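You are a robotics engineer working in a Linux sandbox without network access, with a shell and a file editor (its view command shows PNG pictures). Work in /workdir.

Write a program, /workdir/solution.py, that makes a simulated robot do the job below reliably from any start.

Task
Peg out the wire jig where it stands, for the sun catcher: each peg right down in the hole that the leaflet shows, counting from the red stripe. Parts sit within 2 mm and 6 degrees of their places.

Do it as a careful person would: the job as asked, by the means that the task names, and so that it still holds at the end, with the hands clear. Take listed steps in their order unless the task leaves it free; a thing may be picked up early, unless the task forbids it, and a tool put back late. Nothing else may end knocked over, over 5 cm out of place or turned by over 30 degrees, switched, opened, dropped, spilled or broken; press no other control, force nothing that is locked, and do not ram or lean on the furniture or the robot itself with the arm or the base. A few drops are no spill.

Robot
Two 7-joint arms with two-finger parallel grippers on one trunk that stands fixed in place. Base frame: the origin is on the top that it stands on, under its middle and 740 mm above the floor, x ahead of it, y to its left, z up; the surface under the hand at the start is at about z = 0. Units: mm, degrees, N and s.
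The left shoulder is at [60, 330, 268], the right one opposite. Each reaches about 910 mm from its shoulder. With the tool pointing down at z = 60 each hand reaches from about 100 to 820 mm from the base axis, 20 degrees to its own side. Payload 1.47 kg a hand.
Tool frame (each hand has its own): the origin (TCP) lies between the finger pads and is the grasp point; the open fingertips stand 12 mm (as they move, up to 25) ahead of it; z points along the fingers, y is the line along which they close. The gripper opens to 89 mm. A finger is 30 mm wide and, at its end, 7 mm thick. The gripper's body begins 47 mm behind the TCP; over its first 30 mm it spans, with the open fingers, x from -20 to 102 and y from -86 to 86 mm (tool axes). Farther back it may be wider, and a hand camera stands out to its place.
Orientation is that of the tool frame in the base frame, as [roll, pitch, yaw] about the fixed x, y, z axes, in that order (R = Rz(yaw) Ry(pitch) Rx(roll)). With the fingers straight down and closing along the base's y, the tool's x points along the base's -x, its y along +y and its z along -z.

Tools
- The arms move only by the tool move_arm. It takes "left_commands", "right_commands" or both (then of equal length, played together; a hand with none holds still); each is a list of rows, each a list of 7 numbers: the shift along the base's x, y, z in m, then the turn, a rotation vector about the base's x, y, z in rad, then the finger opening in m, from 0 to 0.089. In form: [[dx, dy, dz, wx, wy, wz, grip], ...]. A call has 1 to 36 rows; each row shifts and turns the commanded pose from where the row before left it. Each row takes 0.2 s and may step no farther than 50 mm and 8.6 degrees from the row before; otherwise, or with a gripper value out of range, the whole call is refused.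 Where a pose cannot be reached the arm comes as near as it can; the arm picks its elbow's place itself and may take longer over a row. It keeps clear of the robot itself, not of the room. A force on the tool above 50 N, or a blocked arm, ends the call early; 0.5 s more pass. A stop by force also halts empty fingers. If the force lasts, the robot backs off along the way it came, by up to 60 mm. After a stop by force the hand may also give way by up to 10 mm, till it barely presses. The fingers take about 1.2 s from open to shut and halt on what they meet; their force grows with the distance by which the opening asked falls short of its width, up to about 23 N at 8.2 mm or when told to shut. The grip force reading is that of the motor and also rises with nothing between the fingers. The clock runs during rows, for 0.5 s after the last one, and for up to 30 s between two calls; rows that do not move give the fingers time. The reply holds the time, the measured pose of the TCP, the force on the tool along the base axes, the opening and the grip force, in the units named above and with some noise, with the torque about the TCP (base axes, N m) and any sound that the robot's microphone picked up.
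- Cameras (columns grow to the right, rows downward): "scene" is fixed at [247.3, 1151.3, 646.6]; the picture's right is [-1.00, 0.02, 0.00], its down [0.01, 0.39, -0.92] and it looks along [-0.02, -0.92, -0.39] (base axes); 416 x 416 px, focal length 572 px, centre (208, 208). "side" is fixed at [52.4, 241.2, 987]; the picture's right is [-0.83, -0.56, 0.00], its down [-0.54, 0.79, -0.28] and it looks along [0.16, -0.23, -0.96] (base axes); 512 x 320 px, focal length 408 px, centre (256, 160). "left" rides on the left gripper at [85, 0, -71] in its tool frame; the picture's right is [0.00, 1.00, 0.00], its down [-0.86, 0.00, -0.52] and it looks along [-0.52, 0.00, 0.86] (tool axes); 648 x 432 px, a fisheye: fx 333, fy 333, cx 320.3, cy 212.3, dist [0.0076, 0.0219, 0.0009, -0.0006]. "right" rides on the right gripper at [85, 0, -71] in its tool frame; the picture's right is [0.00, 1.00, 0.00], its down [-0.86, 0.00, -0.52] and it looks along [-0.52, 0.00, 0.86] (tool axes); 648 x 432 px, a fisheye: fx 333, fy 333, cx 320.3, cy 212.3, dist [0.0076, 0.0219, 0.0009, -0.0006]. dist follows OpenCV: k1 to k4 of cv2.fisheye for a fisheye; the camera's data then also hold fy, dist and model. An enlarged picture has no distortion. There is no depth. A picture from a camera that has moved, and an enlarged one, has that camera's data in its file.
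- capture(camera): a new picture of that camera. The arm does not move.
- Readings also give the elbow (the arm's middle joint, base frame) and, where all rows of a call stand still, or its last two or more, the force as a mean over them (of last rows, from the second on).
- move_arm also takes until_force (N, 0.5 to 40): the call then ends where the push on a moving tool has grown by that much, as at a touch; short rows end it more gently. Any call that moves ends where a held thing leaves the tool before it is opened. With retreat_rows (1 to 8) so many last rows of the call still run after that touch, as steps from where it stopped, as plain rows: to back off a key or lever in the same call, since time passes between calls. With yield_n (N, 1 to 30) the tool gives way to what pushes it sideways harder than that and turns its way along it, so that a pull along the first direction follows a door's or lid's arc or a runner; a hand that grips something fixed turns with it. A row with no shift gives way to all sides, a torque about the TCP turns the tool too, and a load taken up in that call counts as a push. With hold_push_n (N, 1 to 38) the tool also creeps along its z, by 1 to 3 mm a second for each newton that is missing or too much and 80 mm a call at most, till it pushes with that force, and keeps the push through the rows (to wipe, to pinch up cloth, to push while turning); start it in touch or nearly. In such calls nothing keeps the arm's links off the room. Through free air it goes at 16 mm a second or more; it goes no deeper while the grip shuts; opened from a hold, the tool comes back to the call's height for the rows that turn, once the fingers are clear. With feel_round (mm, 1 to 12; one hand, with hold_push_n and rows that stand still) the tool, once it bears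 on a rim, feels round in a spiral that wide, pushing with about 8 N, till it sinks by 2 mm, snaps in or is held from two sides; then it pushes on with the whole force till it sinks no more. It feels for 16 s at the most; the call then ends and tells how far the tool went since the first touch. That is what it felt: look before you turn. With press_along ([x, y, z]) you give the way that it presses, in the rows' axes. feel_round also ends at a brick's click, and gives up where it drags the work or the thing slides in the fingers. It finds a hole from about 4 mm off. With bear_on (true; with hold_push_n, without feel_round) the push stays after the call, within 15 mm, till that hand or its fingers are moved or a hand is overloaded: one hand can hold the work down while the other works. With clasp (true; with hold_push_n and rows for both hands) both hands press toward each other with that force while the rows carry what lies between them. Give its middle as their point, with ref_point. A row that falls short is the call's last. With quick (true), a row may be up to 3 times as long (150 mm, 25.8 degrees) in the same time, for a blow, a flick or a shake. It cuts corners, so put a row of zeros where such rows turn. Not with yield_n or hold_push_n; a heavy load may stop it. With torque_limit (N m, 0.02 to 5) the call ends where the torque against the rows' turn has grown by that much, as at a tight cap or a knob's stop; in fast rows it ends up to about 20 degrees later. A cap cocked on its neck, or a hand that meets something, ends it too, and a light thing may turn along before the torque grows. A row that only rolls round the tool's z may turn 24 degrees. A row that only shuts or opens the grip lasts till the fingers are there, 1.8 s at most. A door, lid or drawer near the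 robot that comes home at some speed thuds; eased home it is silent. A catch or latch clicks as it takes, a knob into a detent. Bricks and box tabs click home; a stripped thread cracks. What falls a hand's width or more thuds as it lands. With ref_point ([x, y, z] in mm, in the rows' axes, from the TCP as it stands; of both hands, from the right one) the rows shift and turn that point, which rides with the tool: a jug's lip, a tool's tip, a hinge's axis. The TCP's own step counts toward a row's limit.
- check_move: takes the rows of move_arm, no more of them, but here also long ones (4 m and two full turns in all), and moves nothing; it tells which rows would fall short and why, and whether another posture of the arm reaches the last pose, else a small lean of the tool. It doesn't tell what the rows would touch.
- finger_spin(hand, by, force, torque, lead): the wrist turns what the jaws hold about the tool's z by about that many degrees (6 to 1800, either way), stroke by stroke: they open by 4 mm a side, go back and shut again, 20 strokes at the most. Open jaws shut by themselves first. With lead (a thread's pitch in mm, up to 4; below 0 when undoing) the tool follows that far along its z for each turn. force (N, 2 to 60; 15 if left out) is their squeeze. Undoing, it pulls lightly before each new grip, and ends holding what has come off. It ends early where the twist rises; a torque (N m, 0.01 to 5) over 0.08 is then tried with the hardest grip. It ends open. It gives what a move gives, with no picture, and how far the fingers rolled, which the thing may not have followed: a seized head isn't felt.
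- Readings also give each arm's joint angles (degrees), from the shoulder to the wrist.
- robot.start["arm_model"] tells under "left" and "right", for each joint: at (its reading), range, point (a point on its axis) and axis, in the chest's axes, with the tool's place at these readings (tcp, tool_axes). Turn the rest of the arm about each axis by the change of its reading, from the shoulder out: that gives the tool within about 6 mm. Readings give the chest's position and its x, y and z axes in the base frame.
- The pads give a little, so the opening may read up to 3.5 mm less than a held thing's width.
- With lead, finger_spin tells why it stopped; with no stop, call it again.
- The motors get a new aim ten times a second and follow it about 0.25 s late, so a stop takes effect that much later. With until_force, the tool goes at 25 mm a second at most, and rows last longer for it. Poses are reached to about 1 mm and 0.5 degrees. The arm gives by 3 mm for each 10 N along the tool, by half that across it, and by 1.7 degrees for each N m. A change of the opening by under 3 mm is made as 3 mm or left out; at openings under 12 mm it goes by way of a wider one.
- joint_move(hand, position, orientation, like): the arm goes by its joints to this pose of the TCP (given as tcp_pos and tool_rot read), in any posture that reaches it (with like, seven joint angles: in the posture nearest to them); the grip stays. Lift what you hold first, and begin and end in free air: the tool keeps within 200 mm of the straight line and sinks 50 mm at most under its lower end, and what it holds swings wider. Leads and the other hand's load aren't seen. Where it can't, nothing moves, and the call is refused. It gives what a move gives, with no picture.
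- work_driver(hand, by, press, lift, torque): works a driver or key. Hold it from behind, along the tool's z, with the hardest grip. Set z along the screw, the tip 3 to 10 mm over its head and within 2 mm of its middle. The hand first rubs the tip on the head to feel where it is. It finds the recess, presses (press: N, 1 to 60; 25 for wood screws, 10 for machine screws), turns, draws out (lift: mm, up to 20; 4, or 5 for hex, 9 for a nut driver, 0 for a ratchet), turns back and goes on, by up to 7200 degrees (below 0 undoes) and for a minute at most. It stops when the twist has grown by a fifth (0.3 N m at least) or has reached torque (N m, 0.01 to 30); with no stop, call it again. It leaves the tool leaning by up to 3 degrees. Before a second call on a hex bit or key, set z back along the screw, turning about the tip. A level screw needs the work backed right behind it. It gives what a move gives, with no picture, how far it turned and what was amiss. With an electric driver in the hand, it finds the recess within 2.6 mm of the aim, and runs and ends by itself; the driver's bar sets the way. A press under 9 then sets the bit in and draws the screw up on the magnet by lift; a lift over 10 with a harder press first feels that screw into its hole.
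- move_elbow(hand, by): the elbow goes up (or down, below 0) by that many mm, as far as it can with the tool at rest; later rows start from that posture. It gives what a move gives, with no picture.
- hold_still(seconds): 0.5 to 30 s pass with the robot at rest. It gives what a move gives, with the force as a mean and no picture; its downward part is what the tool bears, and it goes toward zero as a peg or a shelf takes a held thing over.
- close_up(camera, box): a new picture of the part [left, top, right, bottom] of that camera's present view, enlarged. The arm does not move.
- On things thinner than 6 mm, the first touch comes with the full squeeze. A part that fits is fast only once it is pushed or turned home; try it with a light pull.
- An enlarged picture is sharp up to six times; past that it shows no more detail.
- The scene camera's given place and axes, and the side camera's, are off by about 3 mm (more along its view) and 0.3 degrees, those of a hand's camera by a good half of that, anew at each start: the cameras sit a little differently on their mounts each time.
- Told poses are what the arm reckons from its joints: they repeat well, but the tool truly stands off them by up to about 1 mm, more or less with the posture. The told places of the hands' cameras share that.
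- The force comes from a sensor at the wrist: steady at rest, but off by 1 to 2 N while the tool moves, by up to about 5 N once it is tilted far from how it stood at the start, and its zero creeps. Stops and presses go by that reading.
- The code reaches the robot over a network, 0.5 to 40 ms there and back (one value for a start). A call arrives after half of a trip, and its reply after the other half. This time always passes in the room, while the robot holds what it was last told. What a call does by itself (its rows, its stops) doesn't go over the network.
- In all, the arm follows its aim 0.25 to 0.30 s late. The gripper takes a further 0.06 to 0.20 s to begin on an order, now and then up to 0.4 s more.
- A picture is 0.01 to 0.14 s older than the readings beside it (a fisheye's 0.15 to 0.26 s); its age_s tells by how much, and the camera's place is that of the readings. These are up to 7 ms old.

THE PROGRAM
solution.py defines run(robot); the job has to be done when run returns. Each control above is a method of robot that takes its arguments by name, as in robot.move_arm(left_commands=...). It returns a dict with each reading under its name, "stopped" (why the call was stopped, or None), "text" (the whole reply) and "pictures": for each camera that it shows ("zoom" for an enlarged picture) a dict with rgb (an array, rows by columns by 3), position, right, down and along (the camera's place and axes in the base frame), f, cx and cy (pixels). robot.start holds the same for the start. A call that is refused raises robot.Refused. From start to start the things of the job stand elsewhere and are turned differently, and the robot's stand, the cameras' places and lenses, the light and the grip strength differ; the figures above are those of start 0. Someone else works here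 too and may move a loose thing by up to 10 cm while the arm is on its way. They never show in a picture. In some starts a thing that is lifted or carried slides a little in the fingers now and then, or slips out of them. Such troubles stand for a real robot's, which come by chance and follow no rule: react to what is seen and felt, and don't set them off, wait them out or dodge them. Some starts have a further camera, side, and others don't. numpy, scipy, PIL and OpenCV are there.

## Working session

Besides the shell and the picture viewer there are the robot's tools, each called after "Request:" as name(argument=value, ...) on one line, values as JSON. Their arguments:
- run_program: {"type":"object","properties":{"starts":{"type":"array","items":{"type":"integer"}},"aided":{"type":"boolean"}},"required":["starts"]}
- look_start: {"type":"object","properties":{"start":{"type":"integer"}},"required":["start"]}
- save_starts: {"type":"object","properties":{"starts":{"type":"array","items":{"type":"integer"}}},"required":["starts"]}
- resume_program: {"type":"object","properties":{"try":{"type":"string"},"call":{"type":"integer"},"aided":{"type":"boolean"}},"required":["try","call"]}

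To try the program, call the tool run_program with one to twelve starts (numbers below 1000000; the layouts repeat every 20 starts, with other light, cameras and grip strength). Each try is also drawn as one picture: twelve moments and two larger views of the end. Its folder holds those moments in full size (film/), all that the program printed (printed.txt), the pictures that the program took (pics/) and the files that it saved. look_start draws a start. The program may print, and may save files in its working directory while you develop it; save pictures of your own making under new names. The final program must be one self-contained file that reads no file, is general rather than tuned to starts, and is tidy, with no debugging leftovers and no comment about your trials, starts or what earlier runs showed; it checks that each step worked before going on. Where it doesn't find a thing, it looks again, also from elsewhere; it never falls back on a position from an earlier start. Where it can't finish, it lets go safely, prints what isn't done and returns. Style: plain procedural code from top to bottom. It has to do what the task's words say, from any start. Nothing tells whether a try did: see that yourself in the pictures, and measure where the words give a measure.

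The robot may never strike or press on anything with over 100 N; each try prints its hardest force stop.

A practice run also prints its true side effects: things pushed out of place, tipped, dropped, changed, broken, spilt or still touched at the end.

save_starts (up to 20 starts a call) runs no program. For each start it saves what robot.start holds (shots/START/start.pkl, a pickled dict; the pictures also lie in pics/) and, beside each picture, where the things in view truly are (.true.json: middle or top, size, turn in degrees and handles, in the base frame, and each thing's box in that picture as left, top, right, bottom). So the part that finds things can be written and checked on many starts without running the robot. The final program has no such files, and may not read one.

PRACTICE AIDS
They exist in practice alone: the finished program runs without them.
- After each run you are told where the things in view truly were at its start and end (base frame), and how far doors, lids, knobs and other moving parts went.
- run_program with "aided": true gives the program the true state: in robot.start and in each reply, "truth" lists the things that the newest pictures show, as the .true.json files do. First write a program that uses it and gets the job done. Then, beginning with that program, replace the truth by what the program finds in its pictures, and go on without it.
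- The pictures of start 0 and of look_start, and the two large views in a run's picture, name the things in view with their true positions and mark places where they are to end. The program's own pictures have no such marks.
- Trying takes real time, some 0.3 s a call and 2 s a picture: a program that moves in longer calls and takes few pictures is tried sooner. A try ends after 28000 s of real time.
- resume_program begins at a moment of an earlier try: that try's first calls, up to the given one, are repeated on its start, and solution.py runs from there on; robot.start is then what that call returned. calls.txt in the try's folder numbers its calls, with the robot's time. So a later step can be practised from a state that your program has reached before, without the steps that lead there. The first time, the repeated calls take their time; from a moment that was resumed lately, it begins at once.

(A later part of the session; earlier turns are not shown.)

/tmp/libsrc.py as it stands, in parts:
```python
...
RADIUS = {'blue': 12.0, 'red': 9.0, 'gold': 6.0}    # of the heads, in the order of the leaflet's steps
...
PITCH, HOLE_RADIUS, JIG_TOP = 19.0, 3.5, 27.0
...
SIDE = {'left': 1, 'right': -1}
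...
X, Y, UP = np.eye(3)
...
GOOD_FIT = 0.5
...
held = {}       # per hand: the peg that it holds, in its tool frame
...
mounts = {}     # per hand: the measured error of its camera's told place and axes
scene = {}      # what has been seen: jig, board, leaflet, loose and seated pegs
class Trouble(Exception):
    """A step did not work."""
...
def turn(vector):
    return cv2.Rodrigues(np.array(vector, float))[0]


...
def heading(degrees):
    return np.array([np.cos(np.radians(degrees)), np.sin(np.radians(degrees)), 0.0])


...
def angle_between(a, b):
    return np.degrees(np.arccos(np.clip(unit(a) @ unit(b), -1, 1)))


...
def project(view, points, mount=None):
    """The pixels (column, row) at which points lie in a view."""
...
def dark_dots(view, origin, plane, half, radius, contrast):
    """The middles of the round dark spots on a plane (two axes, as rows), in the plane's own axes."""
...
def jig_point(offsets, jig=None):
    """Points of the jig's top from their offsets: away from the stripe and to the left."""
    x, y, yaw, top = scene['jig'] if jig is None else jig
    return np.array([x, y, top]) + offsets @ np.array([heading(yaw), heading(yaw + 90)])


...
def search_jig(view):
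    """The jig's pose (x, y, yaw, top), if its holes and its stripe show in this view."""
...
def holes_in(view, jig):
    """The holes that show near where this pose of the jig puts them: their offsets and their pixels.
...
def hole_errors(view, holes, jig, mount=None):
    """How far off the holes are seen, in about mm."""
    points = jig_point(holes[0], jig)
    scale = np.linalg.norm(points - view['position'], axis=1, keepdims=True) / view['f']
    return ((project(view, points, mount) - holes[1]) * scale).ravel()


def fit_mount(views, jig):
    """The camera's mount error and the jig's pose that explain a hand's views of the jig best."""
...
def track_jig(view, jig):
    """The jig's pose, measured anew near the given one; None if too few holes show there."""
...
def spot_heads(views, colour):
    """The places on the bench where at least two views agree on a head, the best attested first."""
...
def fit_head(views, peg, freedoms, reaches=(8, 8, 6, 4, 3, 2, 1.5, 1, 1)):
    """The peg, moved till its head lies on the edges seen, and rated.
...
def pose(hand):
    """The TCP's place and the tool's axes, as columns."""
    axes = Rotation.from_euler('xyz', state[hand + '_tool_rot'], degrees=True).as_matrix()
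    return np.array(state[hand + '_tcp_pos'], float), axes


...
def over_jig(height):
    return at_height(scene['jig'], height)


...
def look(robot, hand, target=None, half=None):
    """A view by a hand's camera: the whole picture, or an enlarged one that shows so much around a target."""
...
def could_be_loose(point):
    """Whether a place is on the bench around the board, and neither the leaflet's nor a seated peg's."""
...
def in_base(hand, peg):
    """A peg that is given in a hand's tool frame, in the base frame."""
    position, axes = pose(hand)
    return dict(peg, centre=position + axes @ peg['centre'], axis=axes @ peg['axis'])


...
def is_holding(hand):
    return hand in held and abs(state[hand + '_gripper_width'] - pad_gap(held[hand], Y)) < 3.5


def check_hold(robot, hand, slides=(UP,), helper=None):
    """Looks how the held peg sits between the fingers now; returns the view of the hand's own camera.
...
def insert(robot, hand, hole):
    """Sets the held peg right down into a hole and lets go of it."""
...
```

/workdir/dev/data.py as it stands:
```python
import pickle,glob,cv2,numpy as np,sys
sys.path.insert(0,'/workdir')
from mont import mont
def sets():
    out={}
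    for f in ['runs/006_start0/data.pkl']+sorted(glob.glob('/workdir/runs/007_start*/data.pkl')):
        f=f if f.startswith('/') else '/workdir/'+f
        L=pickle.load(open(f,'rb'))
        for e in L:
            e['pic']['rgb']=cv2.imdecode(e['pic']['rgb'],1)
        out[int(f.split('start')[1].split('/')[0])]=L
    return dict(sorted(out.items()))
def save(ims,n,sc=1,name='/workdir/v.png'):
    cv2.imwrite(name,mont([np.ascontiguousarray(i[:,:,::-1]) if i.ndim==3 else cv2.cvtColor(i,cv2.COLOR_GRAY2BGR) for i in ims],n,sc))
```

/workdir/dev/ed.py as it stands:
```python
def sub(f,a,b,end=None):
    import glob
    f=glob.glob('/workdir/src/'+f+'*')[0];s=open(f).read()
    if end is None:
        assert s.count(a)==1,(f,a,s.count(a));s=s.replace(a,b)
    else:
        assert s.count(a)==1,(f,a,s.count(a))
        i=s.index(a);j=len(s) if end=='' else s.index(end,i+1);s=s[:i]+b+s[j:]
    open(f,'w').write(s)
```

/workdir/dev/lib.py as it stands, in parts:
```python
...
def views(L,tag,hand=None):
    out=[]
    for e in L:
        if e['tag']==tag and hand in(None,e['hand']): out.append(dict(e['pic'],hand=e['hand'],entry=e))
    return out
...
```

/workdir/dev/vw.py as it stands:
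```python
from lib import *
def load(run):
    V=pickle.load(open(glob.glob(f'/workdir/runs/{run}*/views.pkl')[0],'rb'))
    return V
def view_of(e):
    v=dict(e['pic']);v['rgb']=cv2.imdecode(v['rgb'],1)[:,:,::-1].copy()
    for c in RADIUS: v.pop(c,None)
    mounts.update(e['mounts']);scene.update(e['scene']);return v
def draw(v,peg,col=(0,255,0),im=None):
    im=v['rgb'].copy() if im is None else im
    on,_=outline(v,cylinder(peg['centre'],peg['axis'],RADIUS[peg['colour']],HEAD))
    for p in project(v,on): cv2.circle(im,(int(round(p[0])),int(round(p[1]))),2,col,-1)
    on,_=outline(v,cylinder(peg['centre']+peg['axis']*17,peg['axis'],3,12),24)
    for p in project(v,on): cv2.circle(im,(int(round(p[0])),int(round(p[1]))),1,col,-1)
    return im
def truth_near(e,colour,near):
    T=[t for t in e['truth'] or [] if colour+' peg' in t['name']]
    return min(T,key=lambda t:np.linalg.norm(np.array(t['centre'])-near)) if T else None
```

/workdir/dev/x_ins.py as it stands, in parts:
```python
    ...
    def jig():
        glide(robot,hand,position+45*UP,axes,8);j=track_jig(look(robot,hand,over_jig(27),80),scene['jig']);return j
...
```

```bash
cd /workdir && cat > /tmp/t4.py <<'EOF'
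import sys; sys.path.insert(0,'/workdir/dev')
from vw import *
tiles=[]
for r in ('016_start21','016_start22','016_start36'):
    V=load(r);print(r)
    for e in [e for e in V if e['half']==85][:4]:
        v=view_of(e);jig=scene['jig']
        origin, plane = jig_point(np.zeros(2), jig), np.array([heading(jig[2]), heading(jig[2] + 90)])
        dots = dark_dots(v, origin, plane, (92, 92), HOLE_RADIUS, 0.25)
        off=np.rint(dots/19)*19;near=np.linalg.norm(dots-off,axis=1)<6;ins=np.abs(off).max(1)<66
        print('  ',len(dots),(near&ins).sum(),dots[~ins].round().tolist())
    im=v['rgb'].copy()
    for p in project(v,origin+dots@plane): cv2.circle(im,tuple(int(x) for x in p),9,(255,0,255),2)
    tiles.append(cv2.resize(im,(480,480),interpolation=cv2.INTER_AREA))
cv2.imwrite('/tmp/a.png',np.hstack(tiles)[:,:,::-1])
EOF
timeout 100 python /tmp/t4.py; grep -h "MOVED" runs/01[4-6]*/log.txt
```

```text
016_start21
   49 49 []
   49 16 []
   48 6 []
   50 49 [[45.0, -91.0]]
016_start22
   49 49 []
   49 0 []
   48 0 []
   49 14 []
016_start36
   49 49 []
   49 0 []
   47 0 []
   50 0 [[-8.0, -90.0]]
```

View /tmp/a.png

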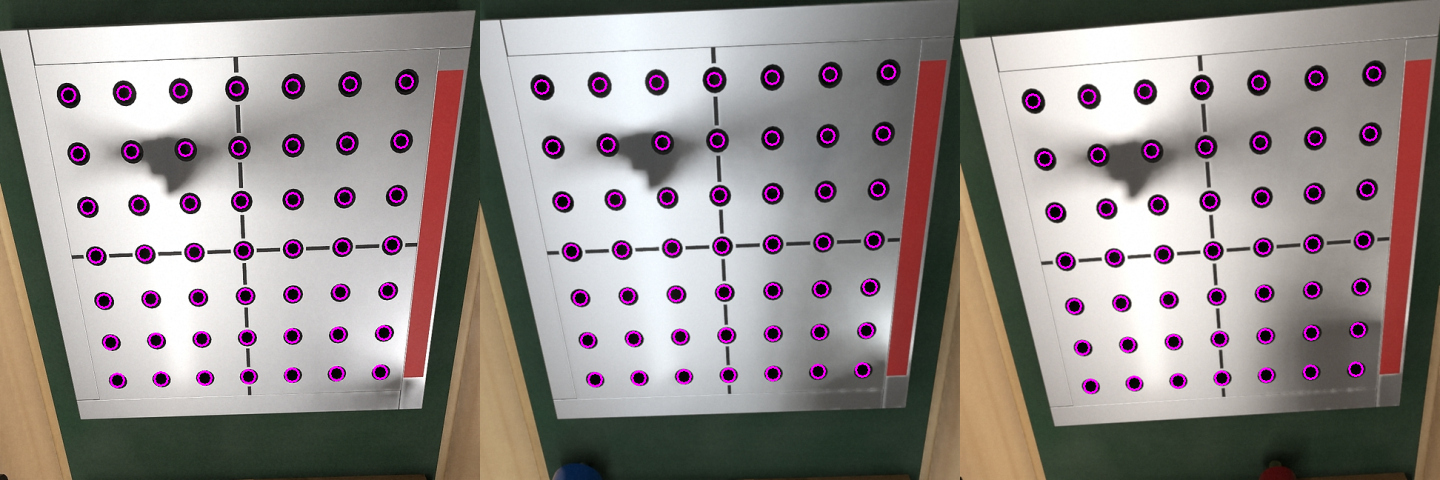

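```bash
cd /workdir && cat > /tmp/e4.py <<'EOF'
import sys; sys.path.insert(0,'/workdir/dev')
from ed import sub
sub('20','def fit_mount(','''def fit_mount(views):
    """The camera's mount error and the jig's pose that explain a hand's views of the jig best; or None."""
    sights = [(view, jig) for view, jig in zip(views, map(search_jig, views)) if jig is not None]
    holes = [(view, holes_in(view, jig)) for view, jig in sights]
    if sum(len(found[0]) >= 20 for _, found in holes) < 3:
        return None

    def errors(p):
        seen = [hole_errors(view, found, np.append(p[6:], JIG_TOP), p[:6]) for view, found in holes]
        return np.concatenate([*seen, 0.1 * p[:3], 0.6 * p[3:6]])

    best = least_squares(errors, np.append(np.zeros(6), sights[0][1][:3]), loss='soft_l1', f_scale=0.3)
    return (best.x[:6], np.append(best.x[6:], JIG_TOP)) if np.median(np.abs(best.fun)) < 0.4 else None


''','def track_jig(')
sub('70',"azimuth, over_jig(JIG_TOP), 85)\n            views +=","azimuth, over_jig(JIG_TOP), 92)\n            views +=")
sub('70',"fit = fit_mount(views, scene['jig'])","fit = fit_mount(views)")
EOF
python /tmp/e4.py; cat > /tmp/t5.py <<'EOF'
import sys; sys.path.insert(0,'/workdir/dev')
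from vw import *
import os
for r in sorted(glob.glob('/workdir/runs/016*')):
    r=os.path.basename(r);V=load(r)
    for hand in SIDE:
        E=[e for e in V if e['half']==85 and e['pic']['hand']==hand and e['t']<100][:3]
        if len(E)<3: continue
        vs=[view_of(e) for e in E];vs and mounts.update(E[0]['mounts'])
        f=fit_mount(vs);print(r,hand,[search_jig(v) is not None for v in vs],f)
    if r[-2:] in('21','22','36'):
        S=[view_of(e) for e in V if e['half'] is None][1:7];scene.update(V[8]['scene'])
        print('  raw',[c[0]+str(h.round()) for c in RADIUS for h in spot_heads(S,c) if could_be_loose(h)])
        mounts['right']=f[0]
        print('  cal',[c[0]+str(h.round()) for c in RADIUS for h in spot_heads(S,c) if could_be_loose(h)])
    del V
EOF
timeout 400 python /tmp/t5.py
```

```text
016_start21 right [True, True, True] (array([-2.95,  1.77, -1.32,  0.12,  0.02, -0.01]), array([229.72, -65.12,   0.11,  27.  ]))
  raw ['b[294. 137.  28.]', 'b[ 180. -175.   27.]', 'r[ 344. -182.   16.]', 'r[192. 119.  31.]', 'g[250.  82.  34.]', 'g[ 117. -152.   18.]', 'g[ 269. -168.   30.]', 'g[148. 136.  29.]']
  cal ['b[296. 135.  32.]', 'b[ 179. -176.   33.]', 'r[194. 118.  33.]', 'r[ 340. -183.   23.]', 'g[253.  80.  37.]', 'g[ 267. -169.   36.]', 'g[151. 135.  31.]', 'g[ 116. -153.   25.]']
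016_start22 right [True, True, True] (array([-1.69,  2.52,  2.39,  0.12,  0.23, -0.27]), array([330.38,  85.43,  -0.49,  27.  ]))
  raw ['b[311. -22.  27.]', 'b[405. 204.  28.]', 'r[450.  -3.  14.]', 'r[279. 304.  30.]', 'g[355. -61.  31.]', 'g[352. 233.  34.]', 'g[235. 281.  30.]', 'g[262. -64.  27.]']
  cal ['b[406. 201.  34.]', 'b[310. -22.  34.]', 'r[446.  -4.  22.]', 'r[283. 301.  35.]', 'g[239. 279.  34.]', 'g[354. 230.  39.]', 'g[352. -60.  38.]', 'g[262. -60.  37.]']
016_start26 left [True, True, True] (array([-0.52,  0.5 , -3.7 ,  0.03, -0.01,  0.02]), array([279.89,  35.79,   0.33,  27.  ]))
016_start26 right [True, True, True] (array([-1.5 ,  0.27, -1.98,  0.09, -0.01, -0.1 ]), array([280.51,  35.48,   0.02,  27.  ]))
016_start29 left [True, True, True] (array([ 0.31,  2.31, -2.59, -0.04, -0.12, -0.12]), array([329.65,  36.08,   0.12,  27.  ]))
016_start29 right [True, True, True] (array([-0.49,  0.86, -2.79,  0.04,  0.06, -0.04]), array([330.15,  34.99,  -0.24,  27.  ]))
016_start31 left [True, True, True] (array([ 0.44, -2.53, -0.99, -0.04,  0.02,  0.1 ]), array([ 329.86, -115.32,    0.15,   27.  ]))
016_start31 right [True, True, True] (array([-3.14, -0.4 ,  0.94, -0.17,  0.  ,  0.03]), array([ 329.19, -114.62,    0.2 ,   27.  ]))
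016_start33 left [True, True, True] (array([-0.45,  0.49, -0.17, -0.08, -0.01,  0.04]), array([229.77, -14.07,   0.26,  27.  ]))
016_start33 right [True, True, True] (array([-2.49,  1.37,  0.08,  0.09, -0.11,  0.05]), array([229.92, -14.98,  -0.01,  27.  ]))
016_start34 left [True, True, True] (array([-1.98,  0.83, -0.27,  0.03,  0.  ,  0.15]), array([329.63,  85.44,   0.22,  27.  ]))
016_start34 right [True, True, True] (array([-1.45,  0.98, -1.38, -0.16, -0.1 ,  0.04]), array([329.93,  85.38,   0.31,  27.  ]))
016_start35 left [True, True, True] (array([0.7 , 1.15, 1.54, 0.1 , 0.01, 0.08]), array([330.07,  35.11,   0.02,  27.  ]))
016_start35 right [True, True, True] (array([-1.38, -0.38,  1.84,  0.16,  0.03,  0.16]), array([330.02,  35.42,   0.17,  27.  ]))
016_start36 right [True, True, True] (array([-3.95,  0.25, -1.05,  0.06,  0.23, -0.07]), array([280.47, -14.78,  -0.16,  27.  ]))
  raw ['b[ 262. -159.   35.]', 'b[346. 199.  36.]', 'r[ 352. -158.   34.]', 'r[255. 106.  37.]', 'g[ 307. -159.   35.]', 'g[289. 194.  37.]', 'g[165. 198.  27.]', 'g[ 216. -164.   28.]']
  cal ['b[351. 198.  34.]', 'b[ 258. -160.   39.]', 'r[258. 104.  35.]', 'r[ 348. -160.   37.]', 'g[294. 194.  34.]', 'g[ 302. -160.   39.]', 'g[167. 199.  23.]', 'g[ 212. -159.   39.]']
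016_start37 left [True, True, True] (array([ 0.55,  1.29,  0.26, -0.01, -0.  , -0.11]), array([229.58, -15.09,  -0.27,  27.  ]))
016_start37 right [True, True, True] (array([-1.42, -0.6 , -1.08,  0.03,  0.1 ,  0.04]), array([229.94, -15.41,  -0.15,  27.  ]))
016_start38 left [True, True, True] (array([ 1.81, -0.52, -0.66, -0.01, -0.09, -0.02]), array([ 330.1 , -115.32,    0.25,   27.  ]))
016_start38 right [True, True, True] (array([-0.3 ,  0.9 ,  0.96,  0.02,  0.13,  0.06]), array([ 329.62, -114.62,   -0.11,   27.  ]))
016_start39 left [True, True, True] (array([-0.07,  1.28, -1.09, -0.09,  0.07,  0.02]), array([330.19, -65.27,  -0.05,  27.  ]))
016_start39 right [True, True, True] (array([-1.81,  0.49,  1.18,  0.05,  0.12,  0.03]), array([329.99, -64.73,  -0.09,  27.  ]))
```

```bash
cd /workdir && for s in 33 38; do echo == $s; grep -B4 -A14 '!! pick' runs/016_start$s/log.txt | cut -c1-210; done; for s in 26 29 31 33 34 35 37 38 39; do echo == $s $(grep -c inspect runs/016_start$s/log.txt) inspects, $(grep -c hold_push runs/016_start$s/log.txt) pushes, $(grep -c '!! travel' runs/016_start$s/log.txt) noway, $(grep -c ' hand_over' runs/016_start$s/log.txt) handovers, $(grep -c ' put_down' runs/016_start$s/log.txt) putdowns,  $(grep -c 'survey' runs/016_start$s/log.txt) surveys; done
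```

```text
== 33
 295.8  fill_hole  gold (-2, -2)
 304.1     -> inspect gold c[ 234.9 -124.    33.7] a[   0    0 -100] f1.00 true d[ 0.1 -1.   0.3] tilt 0
 314.4         short by -0.6 F [0.3, 0.3, -0.4] False
 318.6      play left {} [ 234.9 -124.1  110.6] [0.0, 0.4, -1.0] w 0.0 | stopped in row 3 (left hand): the held thing left the tool; the commanded pose is now the measured one
 318.6      !! pick the left hand did not get to [ 235. -124.  110.] (stopped in row 3 (left hand): the held thing left the tool; the commanded pose is now the measured one)
 318.6    !! fill_hole the left hand did not get to [ 235. -124.  110.] (stopped in row 3 (left hand): the held thing left the tool; the commanded pose is now the measured one)
 318.6  free_hands 
 328.8     -> follow_jig (True, array([229.7, -13.9,   0.3,  26.8]))
 328.8     -> follow_jig (True, array([229.9, -14. ,   0.3,  26.9]))
 328.8   -> review 5
 351.2   -> survey ({'foot': array([389.1, -73.7,   0. ]), 'yaw': np.float64(4.5)}, ['g[146. 180.  32.]', 'g[269.  88.  36.]', 'g[ 234. -124.   36.]'])
 351.2  fill_hole  gold (-2, -2)
 360.8     -> inspect gold c[ 235.  -125.2   33.9] a[   0    0 -100] f0.99 true d[-0.  -0.8  0.1] tilt 0
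 371.1         short by 0.7 F [-0.3, 0.2, -0.3] False
 376.2       -> check_hold #64 left c[ 0.5  0.  20.3] pitch 0.0 fit 0.91 w 12.0 free 0.0 true d[ 0.6 -0.2  0.4] tilt 1
 376.2     -> pick ('left', 'az-120/z[   0    0 -100]')
 376.2    insert  left (-2, -2)
 378.9       -> follow_jig (True, array([229.9, -14.5,   0.2,  27.1]))
 379.9       -> check_hold #66 left c[ 0.5 -0.  20.6] pitch 0.0 fit 0.96 w 12.0 free 0.0 true d[ 0.5 -0.8 -0.3] tilt 1
--
 438.5  fill_hole  gold (3, 0)
 447.8     -> inspect gold c[146.8 178.7  33.9] a[   0    0 -100] f0.99 true d[ 0.2 -0.7  0.1] tilt 0
 473.0         short by 0.2 F [0.5, 0.7, 0.5] False
 476.8      play right {} [146.  177.6  84.4] [0.1, 0.6, 0.1] w 0.0 | stopped in row 1 (right hand): the held thing left the tool; the commanded pose is now the measured one
 476.8      !! pick the right hand did not get to [146. 178. 110.] (stopped in row 1 (right hand): the held thing left the tool; the commanded pose is now the measured one)
 476.8    !! fill_hole the right hand did not get to [146. 178. 110.] (stopped in row 1 (right hand): the held thing left the tool; the commanded pose is now the measured one)
 476.8  free_hands 
 490.3     -> follow_jig (True, array([230.1, -15. ,   0. ,  27.2]))
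 490.3     -> follow_jig (True, array([230. , -15.1,   0. ,  26.8]))
 490.3   -> review 7
 510.7   -> survey ({'foot': array([389.8, -82.7,   0. ]), 'yaw': np.float64(4.5)}, ['g[148. 179.  32.]'])
 510.7  fill_hole  gold (3, 0)
 515.8        !! travel the right arm cannot go to [148. 179. 110.]: it found no way there; nothing moved
 519.2     -> inspect gold c[147.  178.   33.5] a[   0    0 -100] f1.00 true d[-0.   0.   0.5] tilt 0
 529.2         short by 0.9 F [0.2, 0.5, 0.5] False
 534.3       -> check_hold #89 right c[ 0.2 -0.  20.6] pitch 0.0 fit 0.79 w 12.0 free 0.0 true d[-0.  -0.6  0.2] tilt 1
 534.3     -> pick ('right', 'az-15/z[   0    0 -100]')
 534.3    insert  right (3, 0)
 538.2       -> follow_jig (True, array([230.1, -14.8,   0. ,  26.8]))
== 38
 422.2         short by 6.8 F [0.5, -0.6, 0.8] True
 434.5     -> inspect gold c[169.2 -77.7   6. ] a[99 11  0] f0.90 true d[ 0.8  0.  -0. ] tilt 90
 445.0         short by 0.9 F [0.5, -0.6, 0.0] False
 448.8      play right {} [186.8 -76.2  53.4] [0.4, -0.5, 0.0] w 0.0 | stopped in row 1 (right hand): the held thing left the tool; the commanded pose is now the measured one
 448.8      !! pick the right hand did not get to [186. -76. 110.] (stopped in row 1 (right hand): the held thing left the tool; the commanded pose is now the measured one)
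 448.8    !! fill_hole the right hand did not get to [186. -76. 110.] (stopped in row 1 (right hand): the held thing left the tool; the commanded pose is now the measured one)
 448.8  free_hands 
 460.6     -> follow_jig (True, array([ 329.6, -114.3,   -0.1,   27.2]))
 460.6     -> follow_jig (True, array([ 329.6, -114.7,   -0.1,   27.4]))
 460.6   -> review 6
 481.0   -> survey ({'foot': array([ 494.1, -134.4,    0. ]), 'yaw': np.float64(1.5)}, ['g[169. -77.   7.]', 'g[ 221. -241.   25.]'])
 481.0  fill_hole  gold (-2, 2)
 489.3     -> inspect gold c[169.6 -77.6   5.5] a[99 11  0] f0.91 true d[0.4 0.  0.5] tilt 90
 500.9         short by -0.3 F [0.5, -0.4, -0.1] False
 506.4       -> check_hold #79 right c[-16.7   0.   21.6] pitch 90.0 fit 0.84 w 12.0 free 12.7 true d[ 0.9 -0.3 -0.3] tilt 90
 506.4     -> pick ('right', 'az6/z[   0    0 -100]')
 506.4    hand_over  right
 520.5       -> check_hold #81 right c[-16.2   0.   21.2] pitch 90.0 fit 0.72 w 12.0 free 12.2 true d[ 0.5 -0.6  0.2] tilt 90
 524.8         short by 0.5 F [0.2, 1.2, -0.2] False
== 26 8 inspects, 1 pushes, 0 noway, 0 handovers, 0 putdowns, 1 surveys
== 29 8 inspects, 2 pushes, 0 noway, 0 handovers, 0 putdowns, 1 surveys
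== 31 8 inspects, 5 pushes, 0 noway, 2 handovers, 0 putdowns, 1 surveys
== 33 10 inspects, 2 pushes, 1 noway, 0 handovers, 0 putdowns, 3 surveys
== 34 8 inspects, 2 pushes, 0 noway, 0 handovers, 0 putdowns, 1 surveys
== 35 8 inspects, 0 pushes, 0 noway, 0 handovers, 0 putdowns, 1 surveys
== 37 8 inspects, 4 pushes, 0 noway, 0 handovers, 0 putdowns, 1 surveys
== 38 11 inspects, 1 pushes, 12 noway, 1 handovers, 2 putdowns, 2 surveys
== 39 8 inspects, 3 pushes, 0 noway, 0 handovers, 0 putdowns, 1 surveys
```

```bash
cd /workdir && awk '$1>330 && $1<435' runs/016_start38/log.txt | cut -c1-210; grep survey runs/016_start38/log.txt | head -1; echo; grep -B1 -A3 hold_push runs/016_start31/log.txt runs/016_start37/log.txt -h | cut -c1-160
```

```text
 331.1         short by -0.5 F [0.3, -0.2, 0.0] False
 336.2       -> check_hold #53 right c[ 0.4 -0.  25.1] pitch -26.6 fit 0.51 w 12.0 free 0.0 true d[ 2.5  0.1 -4.8] tilt 2
 336.2     -> pick ('right', 'az105/z[   0    0 -100]')
 336.2    put_down  right
 343.8         short by 21.3 F [-0.1, -4.3, 8.5] True
 357.6     -> inspect gold c[ 352.4 -259.4   36.5] a[   0    0 -100] f0.84 true d[ 0.6 -0.6 -0.5] tilt 0
 367.3         short by -0.3 F [0.8, -0.6, 0.1] False
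 372.2       -> check_hold #57 right c[-0.8 -0.  19.7] pitch -0.1 fit 0.91 w 12.0 free 0.0 true d[-0.   0.6  0.3] tilt 0
 372.2     -> pick ('right', 'az15/z[   0    0 -100]')
 372.2    insert  right (-2, -2)
 374.6       -> follow_jig (True, array([ 329.8, -114.7,   -0.1,   26.7]))
 375.7       -> check_hold #59 right c[-0.8 -0.  19.6] pitch -0.1 fit 0.89 w 12.0 free 0.0 true d[-0.7 -0.4  1.1] tilt 0
 375.7       -> follow_jig (False, array([ 329.8, -114.7,   -0.1,   26.7]))
 379.0         short by 0.1 F [0.2, -0.4, 0.4] False
 383.9         short by 4.0 F [0.2, -0.3, 0.5] True
 389.0  fill_hole  gold (-2, 2)
 397.3     -> inspect gold c[183.3 -88.8   6.5] a[-65  76   0] f0.85 true d[ 0.6 -0.8 -0.5] tilt 90
 406.9         short by -0.1 F [0.1, -0.5, -0.2] False
 412.4       -> check_hold #64 right c[-0.2  0.  21.2] pitch 90.0 fit 0.87 w 11.6 free -3.8 true d[-0.6  0.2  0.3] tilt 90
 412.4     -> pick ('right', 'az131/z[   0    0 -100]')
 412.4    put_down  right
 422.2         short by 6.8 F [0.5, -0.6, 0.8] True
 434.5     -> inspect gold c[169.2 -77.7   6. ] a[99 11  0] f0.90 true d[ 0.8  0.  -0. ] tilt 90
  32.9   -> survey ({'foot': array([ 493. , -137.4,    0. ]), 'yaw': np.float64(3.0)}, ['b[ 307. -261.   36.]', 'b[397.  83.  32.]', 'r[ 398. -260.   34.]', 'r[299. 103.  34.]', 'g[352.  51.  38.]', 'g[ 352. -260.   36.]', 'g[253.  53.  36.]', 'g[ 220. -242.   21.]'])

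 159.1         short by 16.7 F [-0.3, -0.1, 0.6] True
 161.3      play right {'hold_push_n': 9} [ 310.5 -113.9   72.1] [-2.3, -0.5, 9.8] w 23.7 | None
 164.3       -> check_hold #23 right c[-3.1  0.  22.6] pitch -0.2 fit 0.98 w 23.7 free 0.0 true d[ 0.1 -0.  -0.7] tilt 3
 165.4       -> follow_jig (True, array([ 329.5, -114.6,    0.2,   27.1]))
 167.2         short by -0.1 F [-0.2, 0.3, 0.0] False
--
 252.6         short by 13.1 F [-0.5, -0.2, 0.5] True
 254.8      play right {'hold_push_n': 9} [ 329.9 -152.9   57.6] [-3.2, -2.0, 9.4] w 17.9 | None
 260.9  fill_hole  red (0, 2)
 269.0     -> inspect red c[ 397.  -259.2   36.2] a[   0    0 -100] f1.00 true d[ 1.  -0.8 -0.2] tilt 0
 279.2         short by -0.4 F [0.1, -0.4, 0.5] False
--
 375.9         short by 14.8 F [-0.5, 0.8, 0.2] True
 378.1      play left {'hold_push_n': 9} [ 273.9 -116.2   68.8] [-2.1, 3.4, 8.1] w 12.0 | None
 384.4  fill_hole  gold (-2, -2)
 392.5     -> inspect gold c[262.4  29.7  36.4] a[   0    0 -100] f0.93 true d[-0.4  0.3 -0.4] tilt 0
 402.2         short by 0.3 F [-0.5, 0.9, 0.2] False
--
 459.5         short by 12.9 F [-0.5, 0.7, -0.6] True
 461.6      play left {'hold_push_n': 9} [292.2 -77.6  60.7] [-2.8, 4.9, 8.8] w 11.7 | None
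 468.0  fill_hole  gold (3, 0)
 476.2     -> inspect gold c[ 351.7 -232.5   34.6] a[   0    0 -100] f0.99 true d[ 0.3  0.5 -0.6] tilt 0
 486.3         short by 0.4 F [-0.8, 0.8, -0.4] False
--
 503.0         short by 13.6 F [-0.6, 0.8, -0.7] True
 505.2      play left {'hold_push_n': 9} [ 387.  -115.9   58.5] [-4.5, 5.6, 9.6] w 12.0 | None
 518.9     -> follow_jig (True, array([ 330.1, -115.7,    0.2,   27.1]))
 518.9     -> follow_jig (True, array([ 330.1, -115.4,    0.2,   27.1]))
 518.9   -> review 8
--
 116.7         short by 12.5 F [-0.1, 0.2, -0.6] True
 118.9      play left {'hold_push_n': 9} [211.5 -15.8  58.1] [-1.9, 4.7, 7.6] w 24.1 | None
 125.2  fill_hole  blue (1, 0)
 134.2     -> inspect blue c[335.9 184.   23.4] a[   0    0 -100] f0.92 true d[ 0.1  0.  -0.4] tilt 0
 144.1         short by -0.3 F [-0.1, 0.0, -0.3] False
--
 305.7         short by 13.2 F [0.5, -0.1, 0.3] True
 307.9      play right {'hold_push_n': 9} [173.7 -14.9  57.7] [-0.6, -2.3, 6.1] w 11.9 | None
 314.2  fill_hole  gold (-2, -2)
 324.2     -> inspect gold c[125.5 156.8  22.4] a[   0    0 -100] f0.82 true d[-0.5  0.2  0.6] tilt 0
 334.2         short by 0.1 F [0.3, 0.3, -0.1] False
--
 352.5         short by 13.2 F [0.3, 0.2, -0.4] True
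 354.7      play right {'hold_push_n': 9} [191.9 -53.3  57.5] [-1.6, -4.0, 8.9] w 11.9 | None
 360.9  fill_hole  gold (-2, 2)
 369.1     -> inspect gold c[ 252.5 -160.3   36.2] a[   0    0 -100] f0.84 true d[ 0.5  0.3 -0.2] tilt 0
 379.1         short by 0.5 F [0.3, 0.0, -0.2] False
--
 465.7         short by 12.4 F [-0.1, 0.2, 0.0] True
 467.9      play left {'hold_push_n': 9} [287.1 -15.9  68.6] [-2.3, 3.7, 9.1] w 11.9 | None
 471.5         short by 0.1 F [0.5, -0.3, -0.6] False
 476.5         short by 2.0 F [-1.6, -1.7, 2.7] False
 491.1     -> follow_jig (True, array([230. , -15.2,  -0.3,  27.3]))
```

```bash
cd /workdir && grep -H "check_hold #" runs/01[4-6]*/log.txt | sed -E 's/runs\/(.*)\/log.txt.*#([0-9]+) (\w+) .*pitch (\S+) fit (\S+) w (\S+).*/\5 \1 \2 \3 \4 \6/' | sort -n | head -12 > /tmp/weak.txt; cat /tmp/weak.txt; grep -H "inspect" runs/01[4-6]*/log.txt | grep -o 'f0\.[0-9]*' | sort | head -8 | tr '\n' ' '; cat > /tmp/t6.py <<'EOF'
import sys; sys.path.insert(0,'/workdir/dev')
from vw import *
tiles=[]
for line in list(open('/tmp/weak.txt'))[:8]:
    f,r,n,hand,p,w=line.split();V=load(r);e=V[int(n)]
    if e['pic']['hand']!=hand: e=V[int(n)-1]
    v=view_of(e);pos,ax=e['pose'];h=e['held'][hand];peg=dict(h,centre=pos+ax@h['centre'],axis=ax@h['axis'])
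    im=draw(v,peg);c=project(v,peg['centre']).astype(int);R=170
    im=cv2.copyMakeBorder(im,R,R,R,R,0)[c[1]:c[1]+2*R,c[0]:c[0]+2*R].copy();cv2.putText(im,f'{r} {n} {f}',(4,16),0,.5,(255,255,255),1);tiles.append(im);del V
cv2.imwrite('/tmp/a.png',np.vstack([np.hstack(tiles[:4]),np.hstack(tiles[4:8])])[:,:,::-1])
EOF
timeout 200 python /tmp/t6.py
```

```text
0.51 016_start38 53 right -26.6 12.0
0.66 016_start31 22 right -0.2 23.7
0.72 016_start31 52 right 90.0 11.7
0.72 016_start38 81 right 90.0 12.0
0.75 014_start3 56 right 0.0 12.0
0.75 016_start31 20 left -180.0 23.7
0.77 015_start5 63 left 0.0 12.0
0.77 015_start7 46 right -0.0 17.6
0.77 015_start7 52 right 0.0 12.1
0.77 016_start39 62 left -0.1 12.0
0.79 015_start12 62 right 0.2 12.0
0.79 016_start33 89 right 0.0 12.0
f0.78 f0.79 f0.80 f0.81 f0.81 f0.81 f0.81 f0.82 
```

View /tmp/a.png

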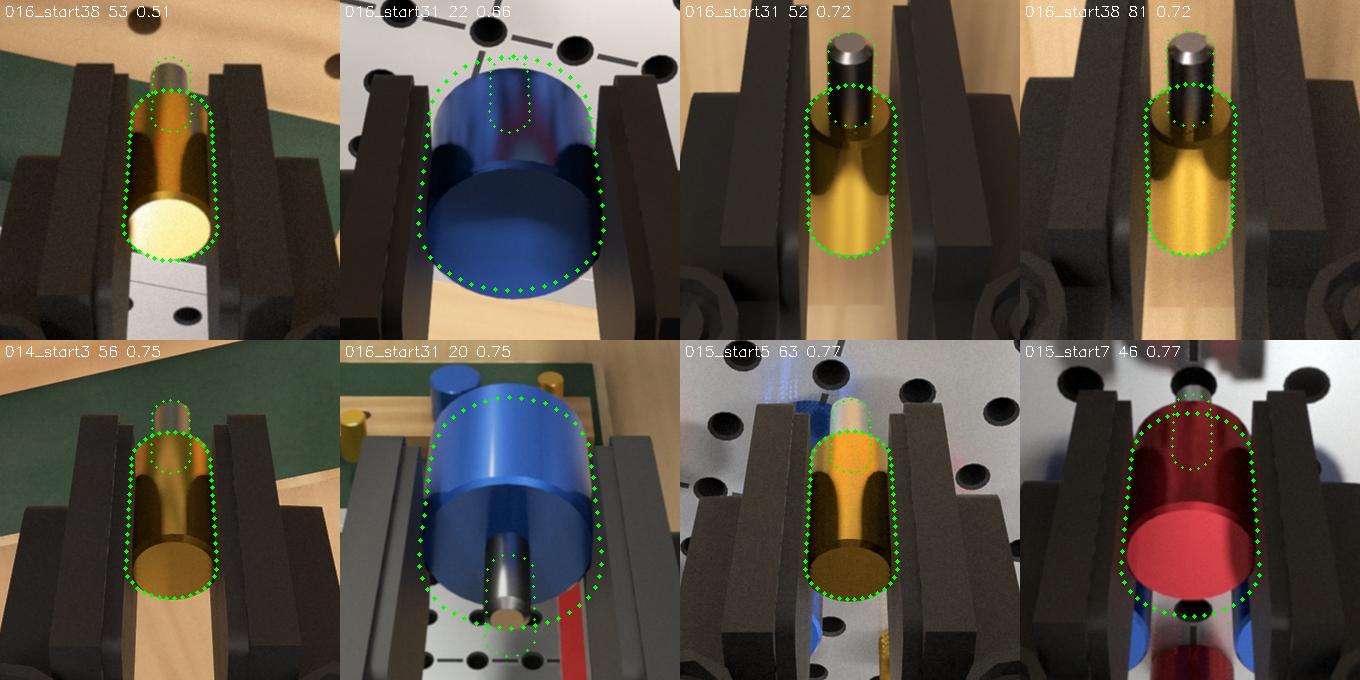

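```bash
cd /workdir && awk '$1>75 && $1<180' runs/016_start31/log.txt | cut -c1-190; cat > /tmp/t7.py <<'EOF'
import sys; sys.path.insert(0,'/workdir/dev')
from vw import *
V=load('016_start31');tiles=[]
peg=dict(colour='blue',centre=np.array([495,92,11.]),axis=UP)
for n in range(15,23):
    e=V[n];v=view_of(e);print(n,e['t'],v['hand'],e['half'],v['position'].round(),e['pose'][0].round())
    if n in(17,18,19):
        im=draw(v,peg);c=project(v,peg['centre']).astype(int);R=170
        tiles.append(cv2.copyMakeBorder(im,R,R,R,R,0)[c[1]:c[1]+2*R,c[0]:c[0]+2*R].copy())
cv2.imwrite('/tmp/a.png',np.hstack(tiles)[:,:,::-1])
EOF
timeout 200 python /tmp/t7.py; cat dev/mkcases.py dev/t_fit.py
```

```text
  83.0   -> calibrate ('left', array([ 0.4, -2.5, -1. , -0. ,  0. ,  0.1]), array([ 329.9, -115.3,    0.1,   27. ]))
  83.0  fill_hole  blue (-1, 0)
  92.7     -> inspect blue c[495.4  91.2  11.5] a[  0   0 100] f0.85 true d[-0.4  0.8 -0.5] tilt 180
 101.8         short by -0.2 F [-0.3, -0.1, 0.2] False
 107.2       -> check_hold #18 left c[-0.4 -0.  26.7] pitch -180.0 fit 0.89 w 23.7 free 12.7 true d[-0.1 -0.1  0.7] tilt 180
 107.2     -> pick ('left', 'az0/z[   0    0 -100]')
 107.2    hand_over  left
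 126.2       -> check_hold #20 left c[-0.   0.  29.8] pitch -180.0 fit 0.75 w 23.7 free 15.9 true d[-0.2  0.3 -0.4] tilt 90
 130.7         short by 0.1 F [0.0, 0.4, -0.1] False
 145.7    insert  right (-1, 0)
 151.5       -> follow_jig (True, array([ 329.3, -114.6,    0.2,   26.8]))
 152.6       -> check_hold #22 right c[-0.5  0.  20.3] pitch -0.2 fit 0.66 w 23.7 free 0.0 true d[-2.6  0.   2.2] tilt 3
 152.6       -> follow_jig (True, array([ 329.3, -114.4,    0.2,   26.9]))
 155.9         short by -0.4 F [0.0, 0.2, 0.0] False
 159.1         short by 16.7 F [-0.3, -0.1, 0.6] True
 161.3      play right {'hold_push_n': 9} [ 310.5 -113.9   72.1] [-2.3, -0.5, 9.8] w 23.7 | None
 164.3       -> check_hold #23 right c[-3.1  0.  22.6] pitch -0.2 fit 0.98 w 23.7 free 0.0 true d[ 0.1 -0.  -0.7] tilt 3
 165.4       -> follow_jig (True, array([ 329.5, -114.6,    0.2,   27.1]))
 167.2         short by -0.1 F [-0.2, 0.3, 0.0] False
 172.1         short by 2.7 F [0.1, 0.2, 0.6] True
 176.9  fill_hole  blue (1, 0)
15 88.5 left 70 [506. 175. 181.] [491.  92. 110.]
16 92.7 left 70 [576.  93. 180.] [491.  93. 110.]
17 96.9 left 35 [580.  91. 180.] [496.  91. 110.]
18 107.2 left 42 [580.  91. 180.] [496.  91. 109.]
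19 125.2 left 42 [280.  97. 285.] [280.  26. 200.]
20 126.2 right 42 [ 281. -181.  286.] [ 280. -110.  200.]
21 151.5 right None [ 227. -137.  182.] [ 310. -116.  111.]
22 152.6 right 42 [ 227. -137.  182.] [ 310. -116.  110.]
from vw import *
def pack(v): return {k:(cv2.imencode('.png',x)[1] if k=='rgb' else x) for k,x in v.items() if isinstance(k,str) and k!='entry' and k not in RADIUS}
D=sets();M=pickle.load(open('dev/mounts.pkl','rb'));C=[]
for s,L in D.items():
    V=views(L,'peg')
    for a,b in zip(V[::2],V[1::2]): C.append(('loose',M[s][0],[pack(a),pack(b)],true_peg(a['entry']['peg']),a['entry']['peg']))
del D
for r in ('010','011_start0','011_start3','011_start4'):
  V=load(r);seen=set()
  for k,e in enumerate(V[:-1]):
    if e['half']==70 and V[k+1]['half']==70:
        T=[t for t in V[k+1]['truth'] if 'peg' in t['name']];t=min(T,key=lambda t:np.linalg.norm(np.array(t['centre'])-e['target']))
        key=tuple(np.round(np.array(t['centre'])/3))
        if key in seen: continue
        seen.add(key);C.append(('loose',e['mounts'],[pack(view_of(e)),pack(view_of(V[k+1]))],true_peg(t),t))
    if r!='010' and e['half']==85 and V[k+1]['half']==85 and e['t']>100:
        vs=None
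        for t in e['truth']:
            key=('r',t['centre'][0],t['centre'][1],round(bearing(e['pose'][1][:,0])/20))
            if 'peg' in t['name'] and t['centre'][2]==32 and key not in seen:
                vs=vs or [pack(view_of(e)),pack(view_of(V[k+1]))]
                seen.add(key);C.append(('rev',e['mounts'],vs,true_peg(t),t))
    if r!='010' and e['half']==42 and e['pic']['hand'] in e['held'] and abs(pitch_of(e['held'][e['pic']['hand']]))<5:
        g=e['held'][e['pic']['hand']];p,a=e['pose'];C.append(('hold',e['mounts'],[pack(view_of(e))],dict(g,centre=p+a@g['centre'],axis=a@g['axis']),a))
pickle.dump(C,open('/tmp/cases.pkl','wb'));print([sum(c[0]==n for c in C) for n in('loose','rev','hold')])
from vw import *
C=pickle.load(open('/tmp/cases.pkl','rb'));R={};scene['jig']=scene['board']=np.array([0,0,0,27.])
for name,m,vs,t,T in C:
    vs=[dict(v,rgb=cv2.imdecode(v['rgb'],1)) for v in vs];mounts.update(m)
    if name=='hold':
        x,y,z=T.T;fr=[[*w,0,0,0] for w in(y,3*z)]+[[0,0,0,*(.2*y)]]
        fs=[fit_head(vs,dict(t,axis=turn(np.radians(p)*y)@t['axis']),fr) for p in(0,-20,20,-45,45)]
        f=max(fs,key=lambda f:f['score']-angle_between(f['axis'],t['axis'])/300);row=[*((f['centre']-t['centre'])@T),angle_between(f['axis'],t['axis']),f['fit'],0]
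    else:
        if name=='rev': f=fit_head(vs,t,SHIFTS,(2,1.5,1,1))
        else: f=fit_loose_peg(vs,t['colour'],np.array(T['centre'])+[2.,-2,2]-(6*t['axis'] if abs(t['axis'][2])>.9 else 0))
        if f is None: print('none',T);continue
        d=f['centre']+6*f['axis']-T['centre'];tl=angle_between(f['axis'],-UP)-T['tilt']
        row=[*d,tl,f['fit'],fit_head(vs,dict(t,centre=t['centre']+[20,20,0]),SHIFTS,(2,1.5,1,1))['fit']]
    if np.abs(row[:3]).max()>2.1 or abs(row[3])>4 or row[4]<.62: print(name,t['colour'],t['centre'],np.array(row))
    R.setdefault(name,[]).append(row)
for name,E in R.items():
    E=np.array(E);print(name,'mean',np.mean(E,0),'sd',np.std(E,0)[:4],'max',np.abs(E).max(0),'min fit',E[:,4].min())Traceback (most recent call last):
  File "/tmp/t7.py", line 10, in <module>
    cv2.imwrite('/tmp/a.png',np.hstack(tiles)[:,:,::-1])
                             ~~~~~~~~~^^^^^^^
    return _nx.concatenate(arrs, 1, dtype=dtype, casting=casting)
           ~~~~~~~~~~~~~~~^^^^^^^^^^^^^^^^^^^^^^^^^^^^^^^^^^^^^^^
ValueError: all the input array dimensions except for the concatenation axis must match exactly, but along dimension 0, the array at index 0 has size 340 and the array at index 2 has size 0
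```

```bash
cd /workdir && cat > dev/mkhold.py <<'EOF'
from vw import *
import re,os
C=[]
for d in sorted(glob.glob('/workdir/runs/01[4-9]*')):
    if not os.path.exists(d+'/views.pkl'): continue
    V=load(os.path.basename(d))
    for l in open(d+'/log.txt'):
        m=re.search(r'check_hold #(\d+) (\w+) c\[(.*?)\] pitch (\S+) fit (\S+).*true d\[(.*?)\] tilt (\d+)',l)
        if not m: continue
        e=V[int(m[1])]
        if e['pic']['hand']!=m[2]: continue
        c=np.array(m[3].split(),float);dd=np.array(m[6].split(),float)
        C.append(dict(e=dict(e,truth=None,scene={}),hand=m[2],c=c,pitch=float(m[4]),fit=float(m[5]),d=dd,name=os.path.basename(d)+'#'+m[1]))
pickle.dump(C,open('/tmp/hold.pkl','wb'));print(len(C))
EOF
cat > dev/t_hold.py <<'EOF'
from vw import *
import lib,time
C=pickle.load(open('/tmp/hold.pkl','rb'));G=check_hold.__globals__
step=int(sys.argv[1]);R={}
for k,c in enumerate(C):
    if k%step and c['fit']>0.78: continue
    e=c['e'];v=view_of(e);hand=c['hand'];h=e['held'][hand]
    G['look']=lambda *a: v;G['pose']=lambda hh: e['pose'];G['is_holding']=lambda hh: True
    good=np.abs(c['d']).max()<2;ref=c['c']+(0 if good else c['d']*[1,0,1])
    if c['name']=='016_start38#53': ref=h['centre']
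    for name,d,p in (('as is',None,0),('z+5',[0,0,-5],0),('x+3',[3,0,0],0),('x-3',[-3,0,0],0),('tilt',[0,0,-2],12)):
        held[hand]=dict(h) if d is None else dict(h,centre=ref+d,axis=turn(np.radians(p)*Y)@h['axis'])
        try: check_hold(None,hand)
        except Trouble as t: print(c['name'],name,t);continue
        g=held[hand];err=g['centre']+23*g['axis']-ref-23*h['axis'];ang=angle_between(g['axis'],h['axis'])
        R.setdefault((name,h['colour']),[]).append([err[0],err[2],ang,g['fit']])
        if name=='as is' and (abs(err[0])>1.3 or ang>3 or g['fit']<.7): print(c['name'],h['colour'],err,ang,g['fit'])
for k,E in sorted(R.items()):
    E=np.array(E);print(k,len(E),'mean',E.mean(0),'sd',E.std(0)[:3],'x>1.5: %d'%(np.abs(E[:,0])>1.5).sum(),'min fit %.2f'%E[:,3].min())
EOF
cd dev && timeout 100 python mkhold.py && time timeout 450 python t_hold.py 4
```

```text
283
014_start0#61 x+3 the gold peg is not seen between the left pads
014_start3#56 x+3 the gold peg is not seen between the right pads
014_start4#47 x+3 the gold peg is not seen between the left pads
015_start12#61 x+3 the gold peg is not seen between the right pads
015_start7#46 red [-1.34  0.    0.07] 0.0 0.98214287
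015_start7#52 x+3 the gold peg is not seen between the right pads
016_start26#46 x+3 the gold peg is not seen between the left pads
016_start31#22 blue [ 2.62  0.   -2.17] 0.0 0.6785714
016_start33#91 x+3 the gold peg is not seen between the right pads
016_start34#55 x+3 the gold peg is not seen between the right pads
016_start38#53 gold [-10.52   0.     3.2 ] 27.196599287973946 0.6327681
016_start38#57 x+3 the gold peg is not seen between the right pads
('as is', 'blue') 19 mean [ 0.14 -0.12  0.    0.95] sd [0.59 0.49 0.  ] x>1.5: 1 min fit 0.68
('as is', 'gold') 38 mean [-0.34  0.13  0.72  0.9 ] sd [1.68 0.53 4.35] x>1.5: 1 min fit 0.63
('as is', 'red') 19 mean [-0.08  0.01  0.    0.97] sd [0.32 0.13 0.  ] x>1.5: 0 min fit 0.93
('tilt', 'blue') 19 mean [0.3  0.01 1.8  0.97] sd [0.72 0.12 0.76] x>1.5: 0 min fit 0.89
('tilt', 'gold') 38 mean [1.14 0.01 2.9  0.88] sd [0.94 0.09 2.28] x>1.5: 2 min fit 0.61
('tilt', 'red') 19 mean [ 0.17 -0.02  1.51  0.98] sd [0.66 0.34 0.89] x>1.5: 0 min fit 0.93
('x+3', 'blue') 19 mean [ 2.71 -2.99  0.74  0.61] sd [1.25 0.46 3.14] x>1.5: 19 min fit 0.39
('x+3', 'gold') 29 mean [ 2.12 -3.74  2.81  0.68] sd [ 4.03  3.29 13.3 ] x>1.5: 28 min fit 0.43
('x+3', 'red') 19 mean [ 2.76 -3.21  0.59  0.78] sd [1.   0.4  2.52] x>1.5: 18 min fit 0.50
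('x-3', 'blue') 19 mean [-3.    3.12  0.    0.95] sd [0.   0.24 0.  ] x>1.5: 19 min fit 0.84
('x-3', 'gold') 38 mean [-3.28  3.18  0.72  0.96] sd [1.7  0.61 4.4 ] x>1.5: 38 min fit 0.86
('x-3', 'red') 19 mean [-3.    2.98  0.    0.96] sd [0.   0.37 0.  ] x>1.5: 19 min fit 0.82
('z+5', 'blue') 19 mean [0.   0.02 0.   0.96] sd [0.   0.11 0.  ] x>1.5: 0 min fit 0.88
('z+5', 'gold') 38 mean [-0.29  0.08  0.74  0.9 ] sd [1.74 0.52 4.51] x>1.5: 1 min fit 0.67
('z+5', 'red') 19 mean [-0.11  0.46  1.29  0.95] sd [0.46 2.3  5.48] x>1.5: 1 min fit 0.78
real	0m25.962s
user	0m25.792s
sys	0m0.226s
```

```bash
cd /workdir && cat > /tmp/e5.py <<'EOF'
import sys; sys.path.insert(0,'/workdir/dev')
from ed import sub
sub('70','def check_hold(','''def check_hold(robot, hand, slide=UP, helper=None):
    """Looks how the held peg sits between the fingers now; returns the view of the hand's own camera.

    One camera can hardly tell how far off the peg is. So the peg is taken to have slid only along the tool axis
    given, unless a helper's camera sees it too or another place fits clearly better.
    """
    peg, axes = in_base(hand, held[hand]), pose(hand)[1]
    views = [look(robot, camera, peg['centre'], 42) for camera in (hand, helper) if camera]
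    if not is_holding(hand):
        raise Trouble(f'the {peg["colour"]} peg is not between the {hand} pads')
    across = axes[:, 1]
    any_shift, tilt = [[*(axes @ way), 0, 0, 0] for way in (Y, 3 * X, 3 * UP)], [[0, 0, 0, *(0.2 * across)]]
    options = []
    for cost, shifts in ((0, any_shift if helper else [any_shift[0], [*(3 * axes @ slide), 0, 0, 0]]), (0.2, any_shift)):
        fits = [fit_head(views, peg, shifts + tilt, (2, 2, 1.5, 1.5, 1, 1))]
        fits += [fit_head(views, dict(peg, axis=turn(np.radians(pitch) * across) @ peg['axis']), shifts + tilt)
                 for pitch in (0, -20, 20, -45, 45)]
        options += [(cost + angle_between(fit['axis'], peg['axis']) / 300 - fit['score'], fit, shifts) for fit in fits]
    _, seen, shifts = min(options, key=lambda option: option[0])
''',"    if seen['fit'] < GOOD_FIT:\n        raise Trouble(f'the {peg[\"colour\"]} peg is not seen between")
sub('80',"check_hold(robot, giver, (X, UP), taker)","check_hold(robot, giver, helper=taker)")
sub('80',"check_hold(robot, hand, (X,))","check_hold(robot, hand, X)")
EOF
python /tmp/e5.py; cd dev; time timeout 550 python t_hold.py 4
```

```text
015_start7#46 red [-1.34  0.    0.07] 0.0 0.98214287
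('as is', 'blue') 19 mean [0.01 0.02 0.   0.96] sd [0.09 0.13 0.  ] x>1.5: 0 min fit 0.89
('as is', 'gold') 38 mean [-0.06  0.05  0.    0.9 ] sd [0.18 0.18 0.  ] x>1.5: 0 min fit 0.75
('as is', 'red') 19 mean [-0.08  0.01  0.    0.97] sd [0.32 0.13 0.  ] x>1.5: 0 min fit 0.93
('tilt', 'blue') 19 mean [ 0.43 -0.01  2.02  0.97] sd [0.73 0.13 0.62] x>1.5: 0 min fit 0.89
('tilt', 'gold') 38 mean [ 1.18 -0.01  3.01  0.88] sd [0.93 0.1  2.24] x>1.5: 2 min fit 0.61
('tilt', 'red') 19 mean [ 0.3  -0.03  1.76  0.97] sd [0.71 0.34 0.92] x>1.5: 0 min fit 0.93
('x+3', 'blue') 19 mean [-0.91  1.05  0.    0.96] sd [1.13 1.02 0.  ] x>1.5: 6 min fit 0.75
('x+3', 'gold') 38 mean [-0.42  0.41  0.    0.9 ] sd [1.83 1.9  0.  ] x>1.5: 17 min fit 0.55
('x+3', 'red') 19 mean [ 1.74 -1.86  0.    0.86] sd [1.68 1.67 0.  ] x>1.5: 13 min fit 0.54
('x-3', 'blue') 19 mean [-3.    3.11  0.    0.95] sd [0.   0.24 0.  ] x>1.5: 19 min fit 0.84
('x-3', 'gold') 38 mean [-3.    3.08  0.    0.96] sd [0.   0.16 0.  ] x>1.5: 38 min fit 0.86
('x-3', 'red') 19 mean [-3.    2.98  0.    0.96] sd [0.   0.37 0.  ] x>1.5: 19 min fit 0.82
('z+5', 'blue') 19 mean [0.   0.02 0.   0.96] sd [0.   0.11 0.  ] x>1.5: 0 min fit 0.88
('z+5', 'gold') 38 mean [-0.35  0.14  0.74  0.9 ] sd [1.77 0.65 4.51] x>1.5: 2 min fit 0.67
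('z+5', 'red') 19 mean [-0.11  0.46  1.29  0.95] sd [0.46 2.3  5.48] x>1.5: 1 min fit 0.78
real	0m52.982s
user	0m52.768s
sys	0m0.272s
```

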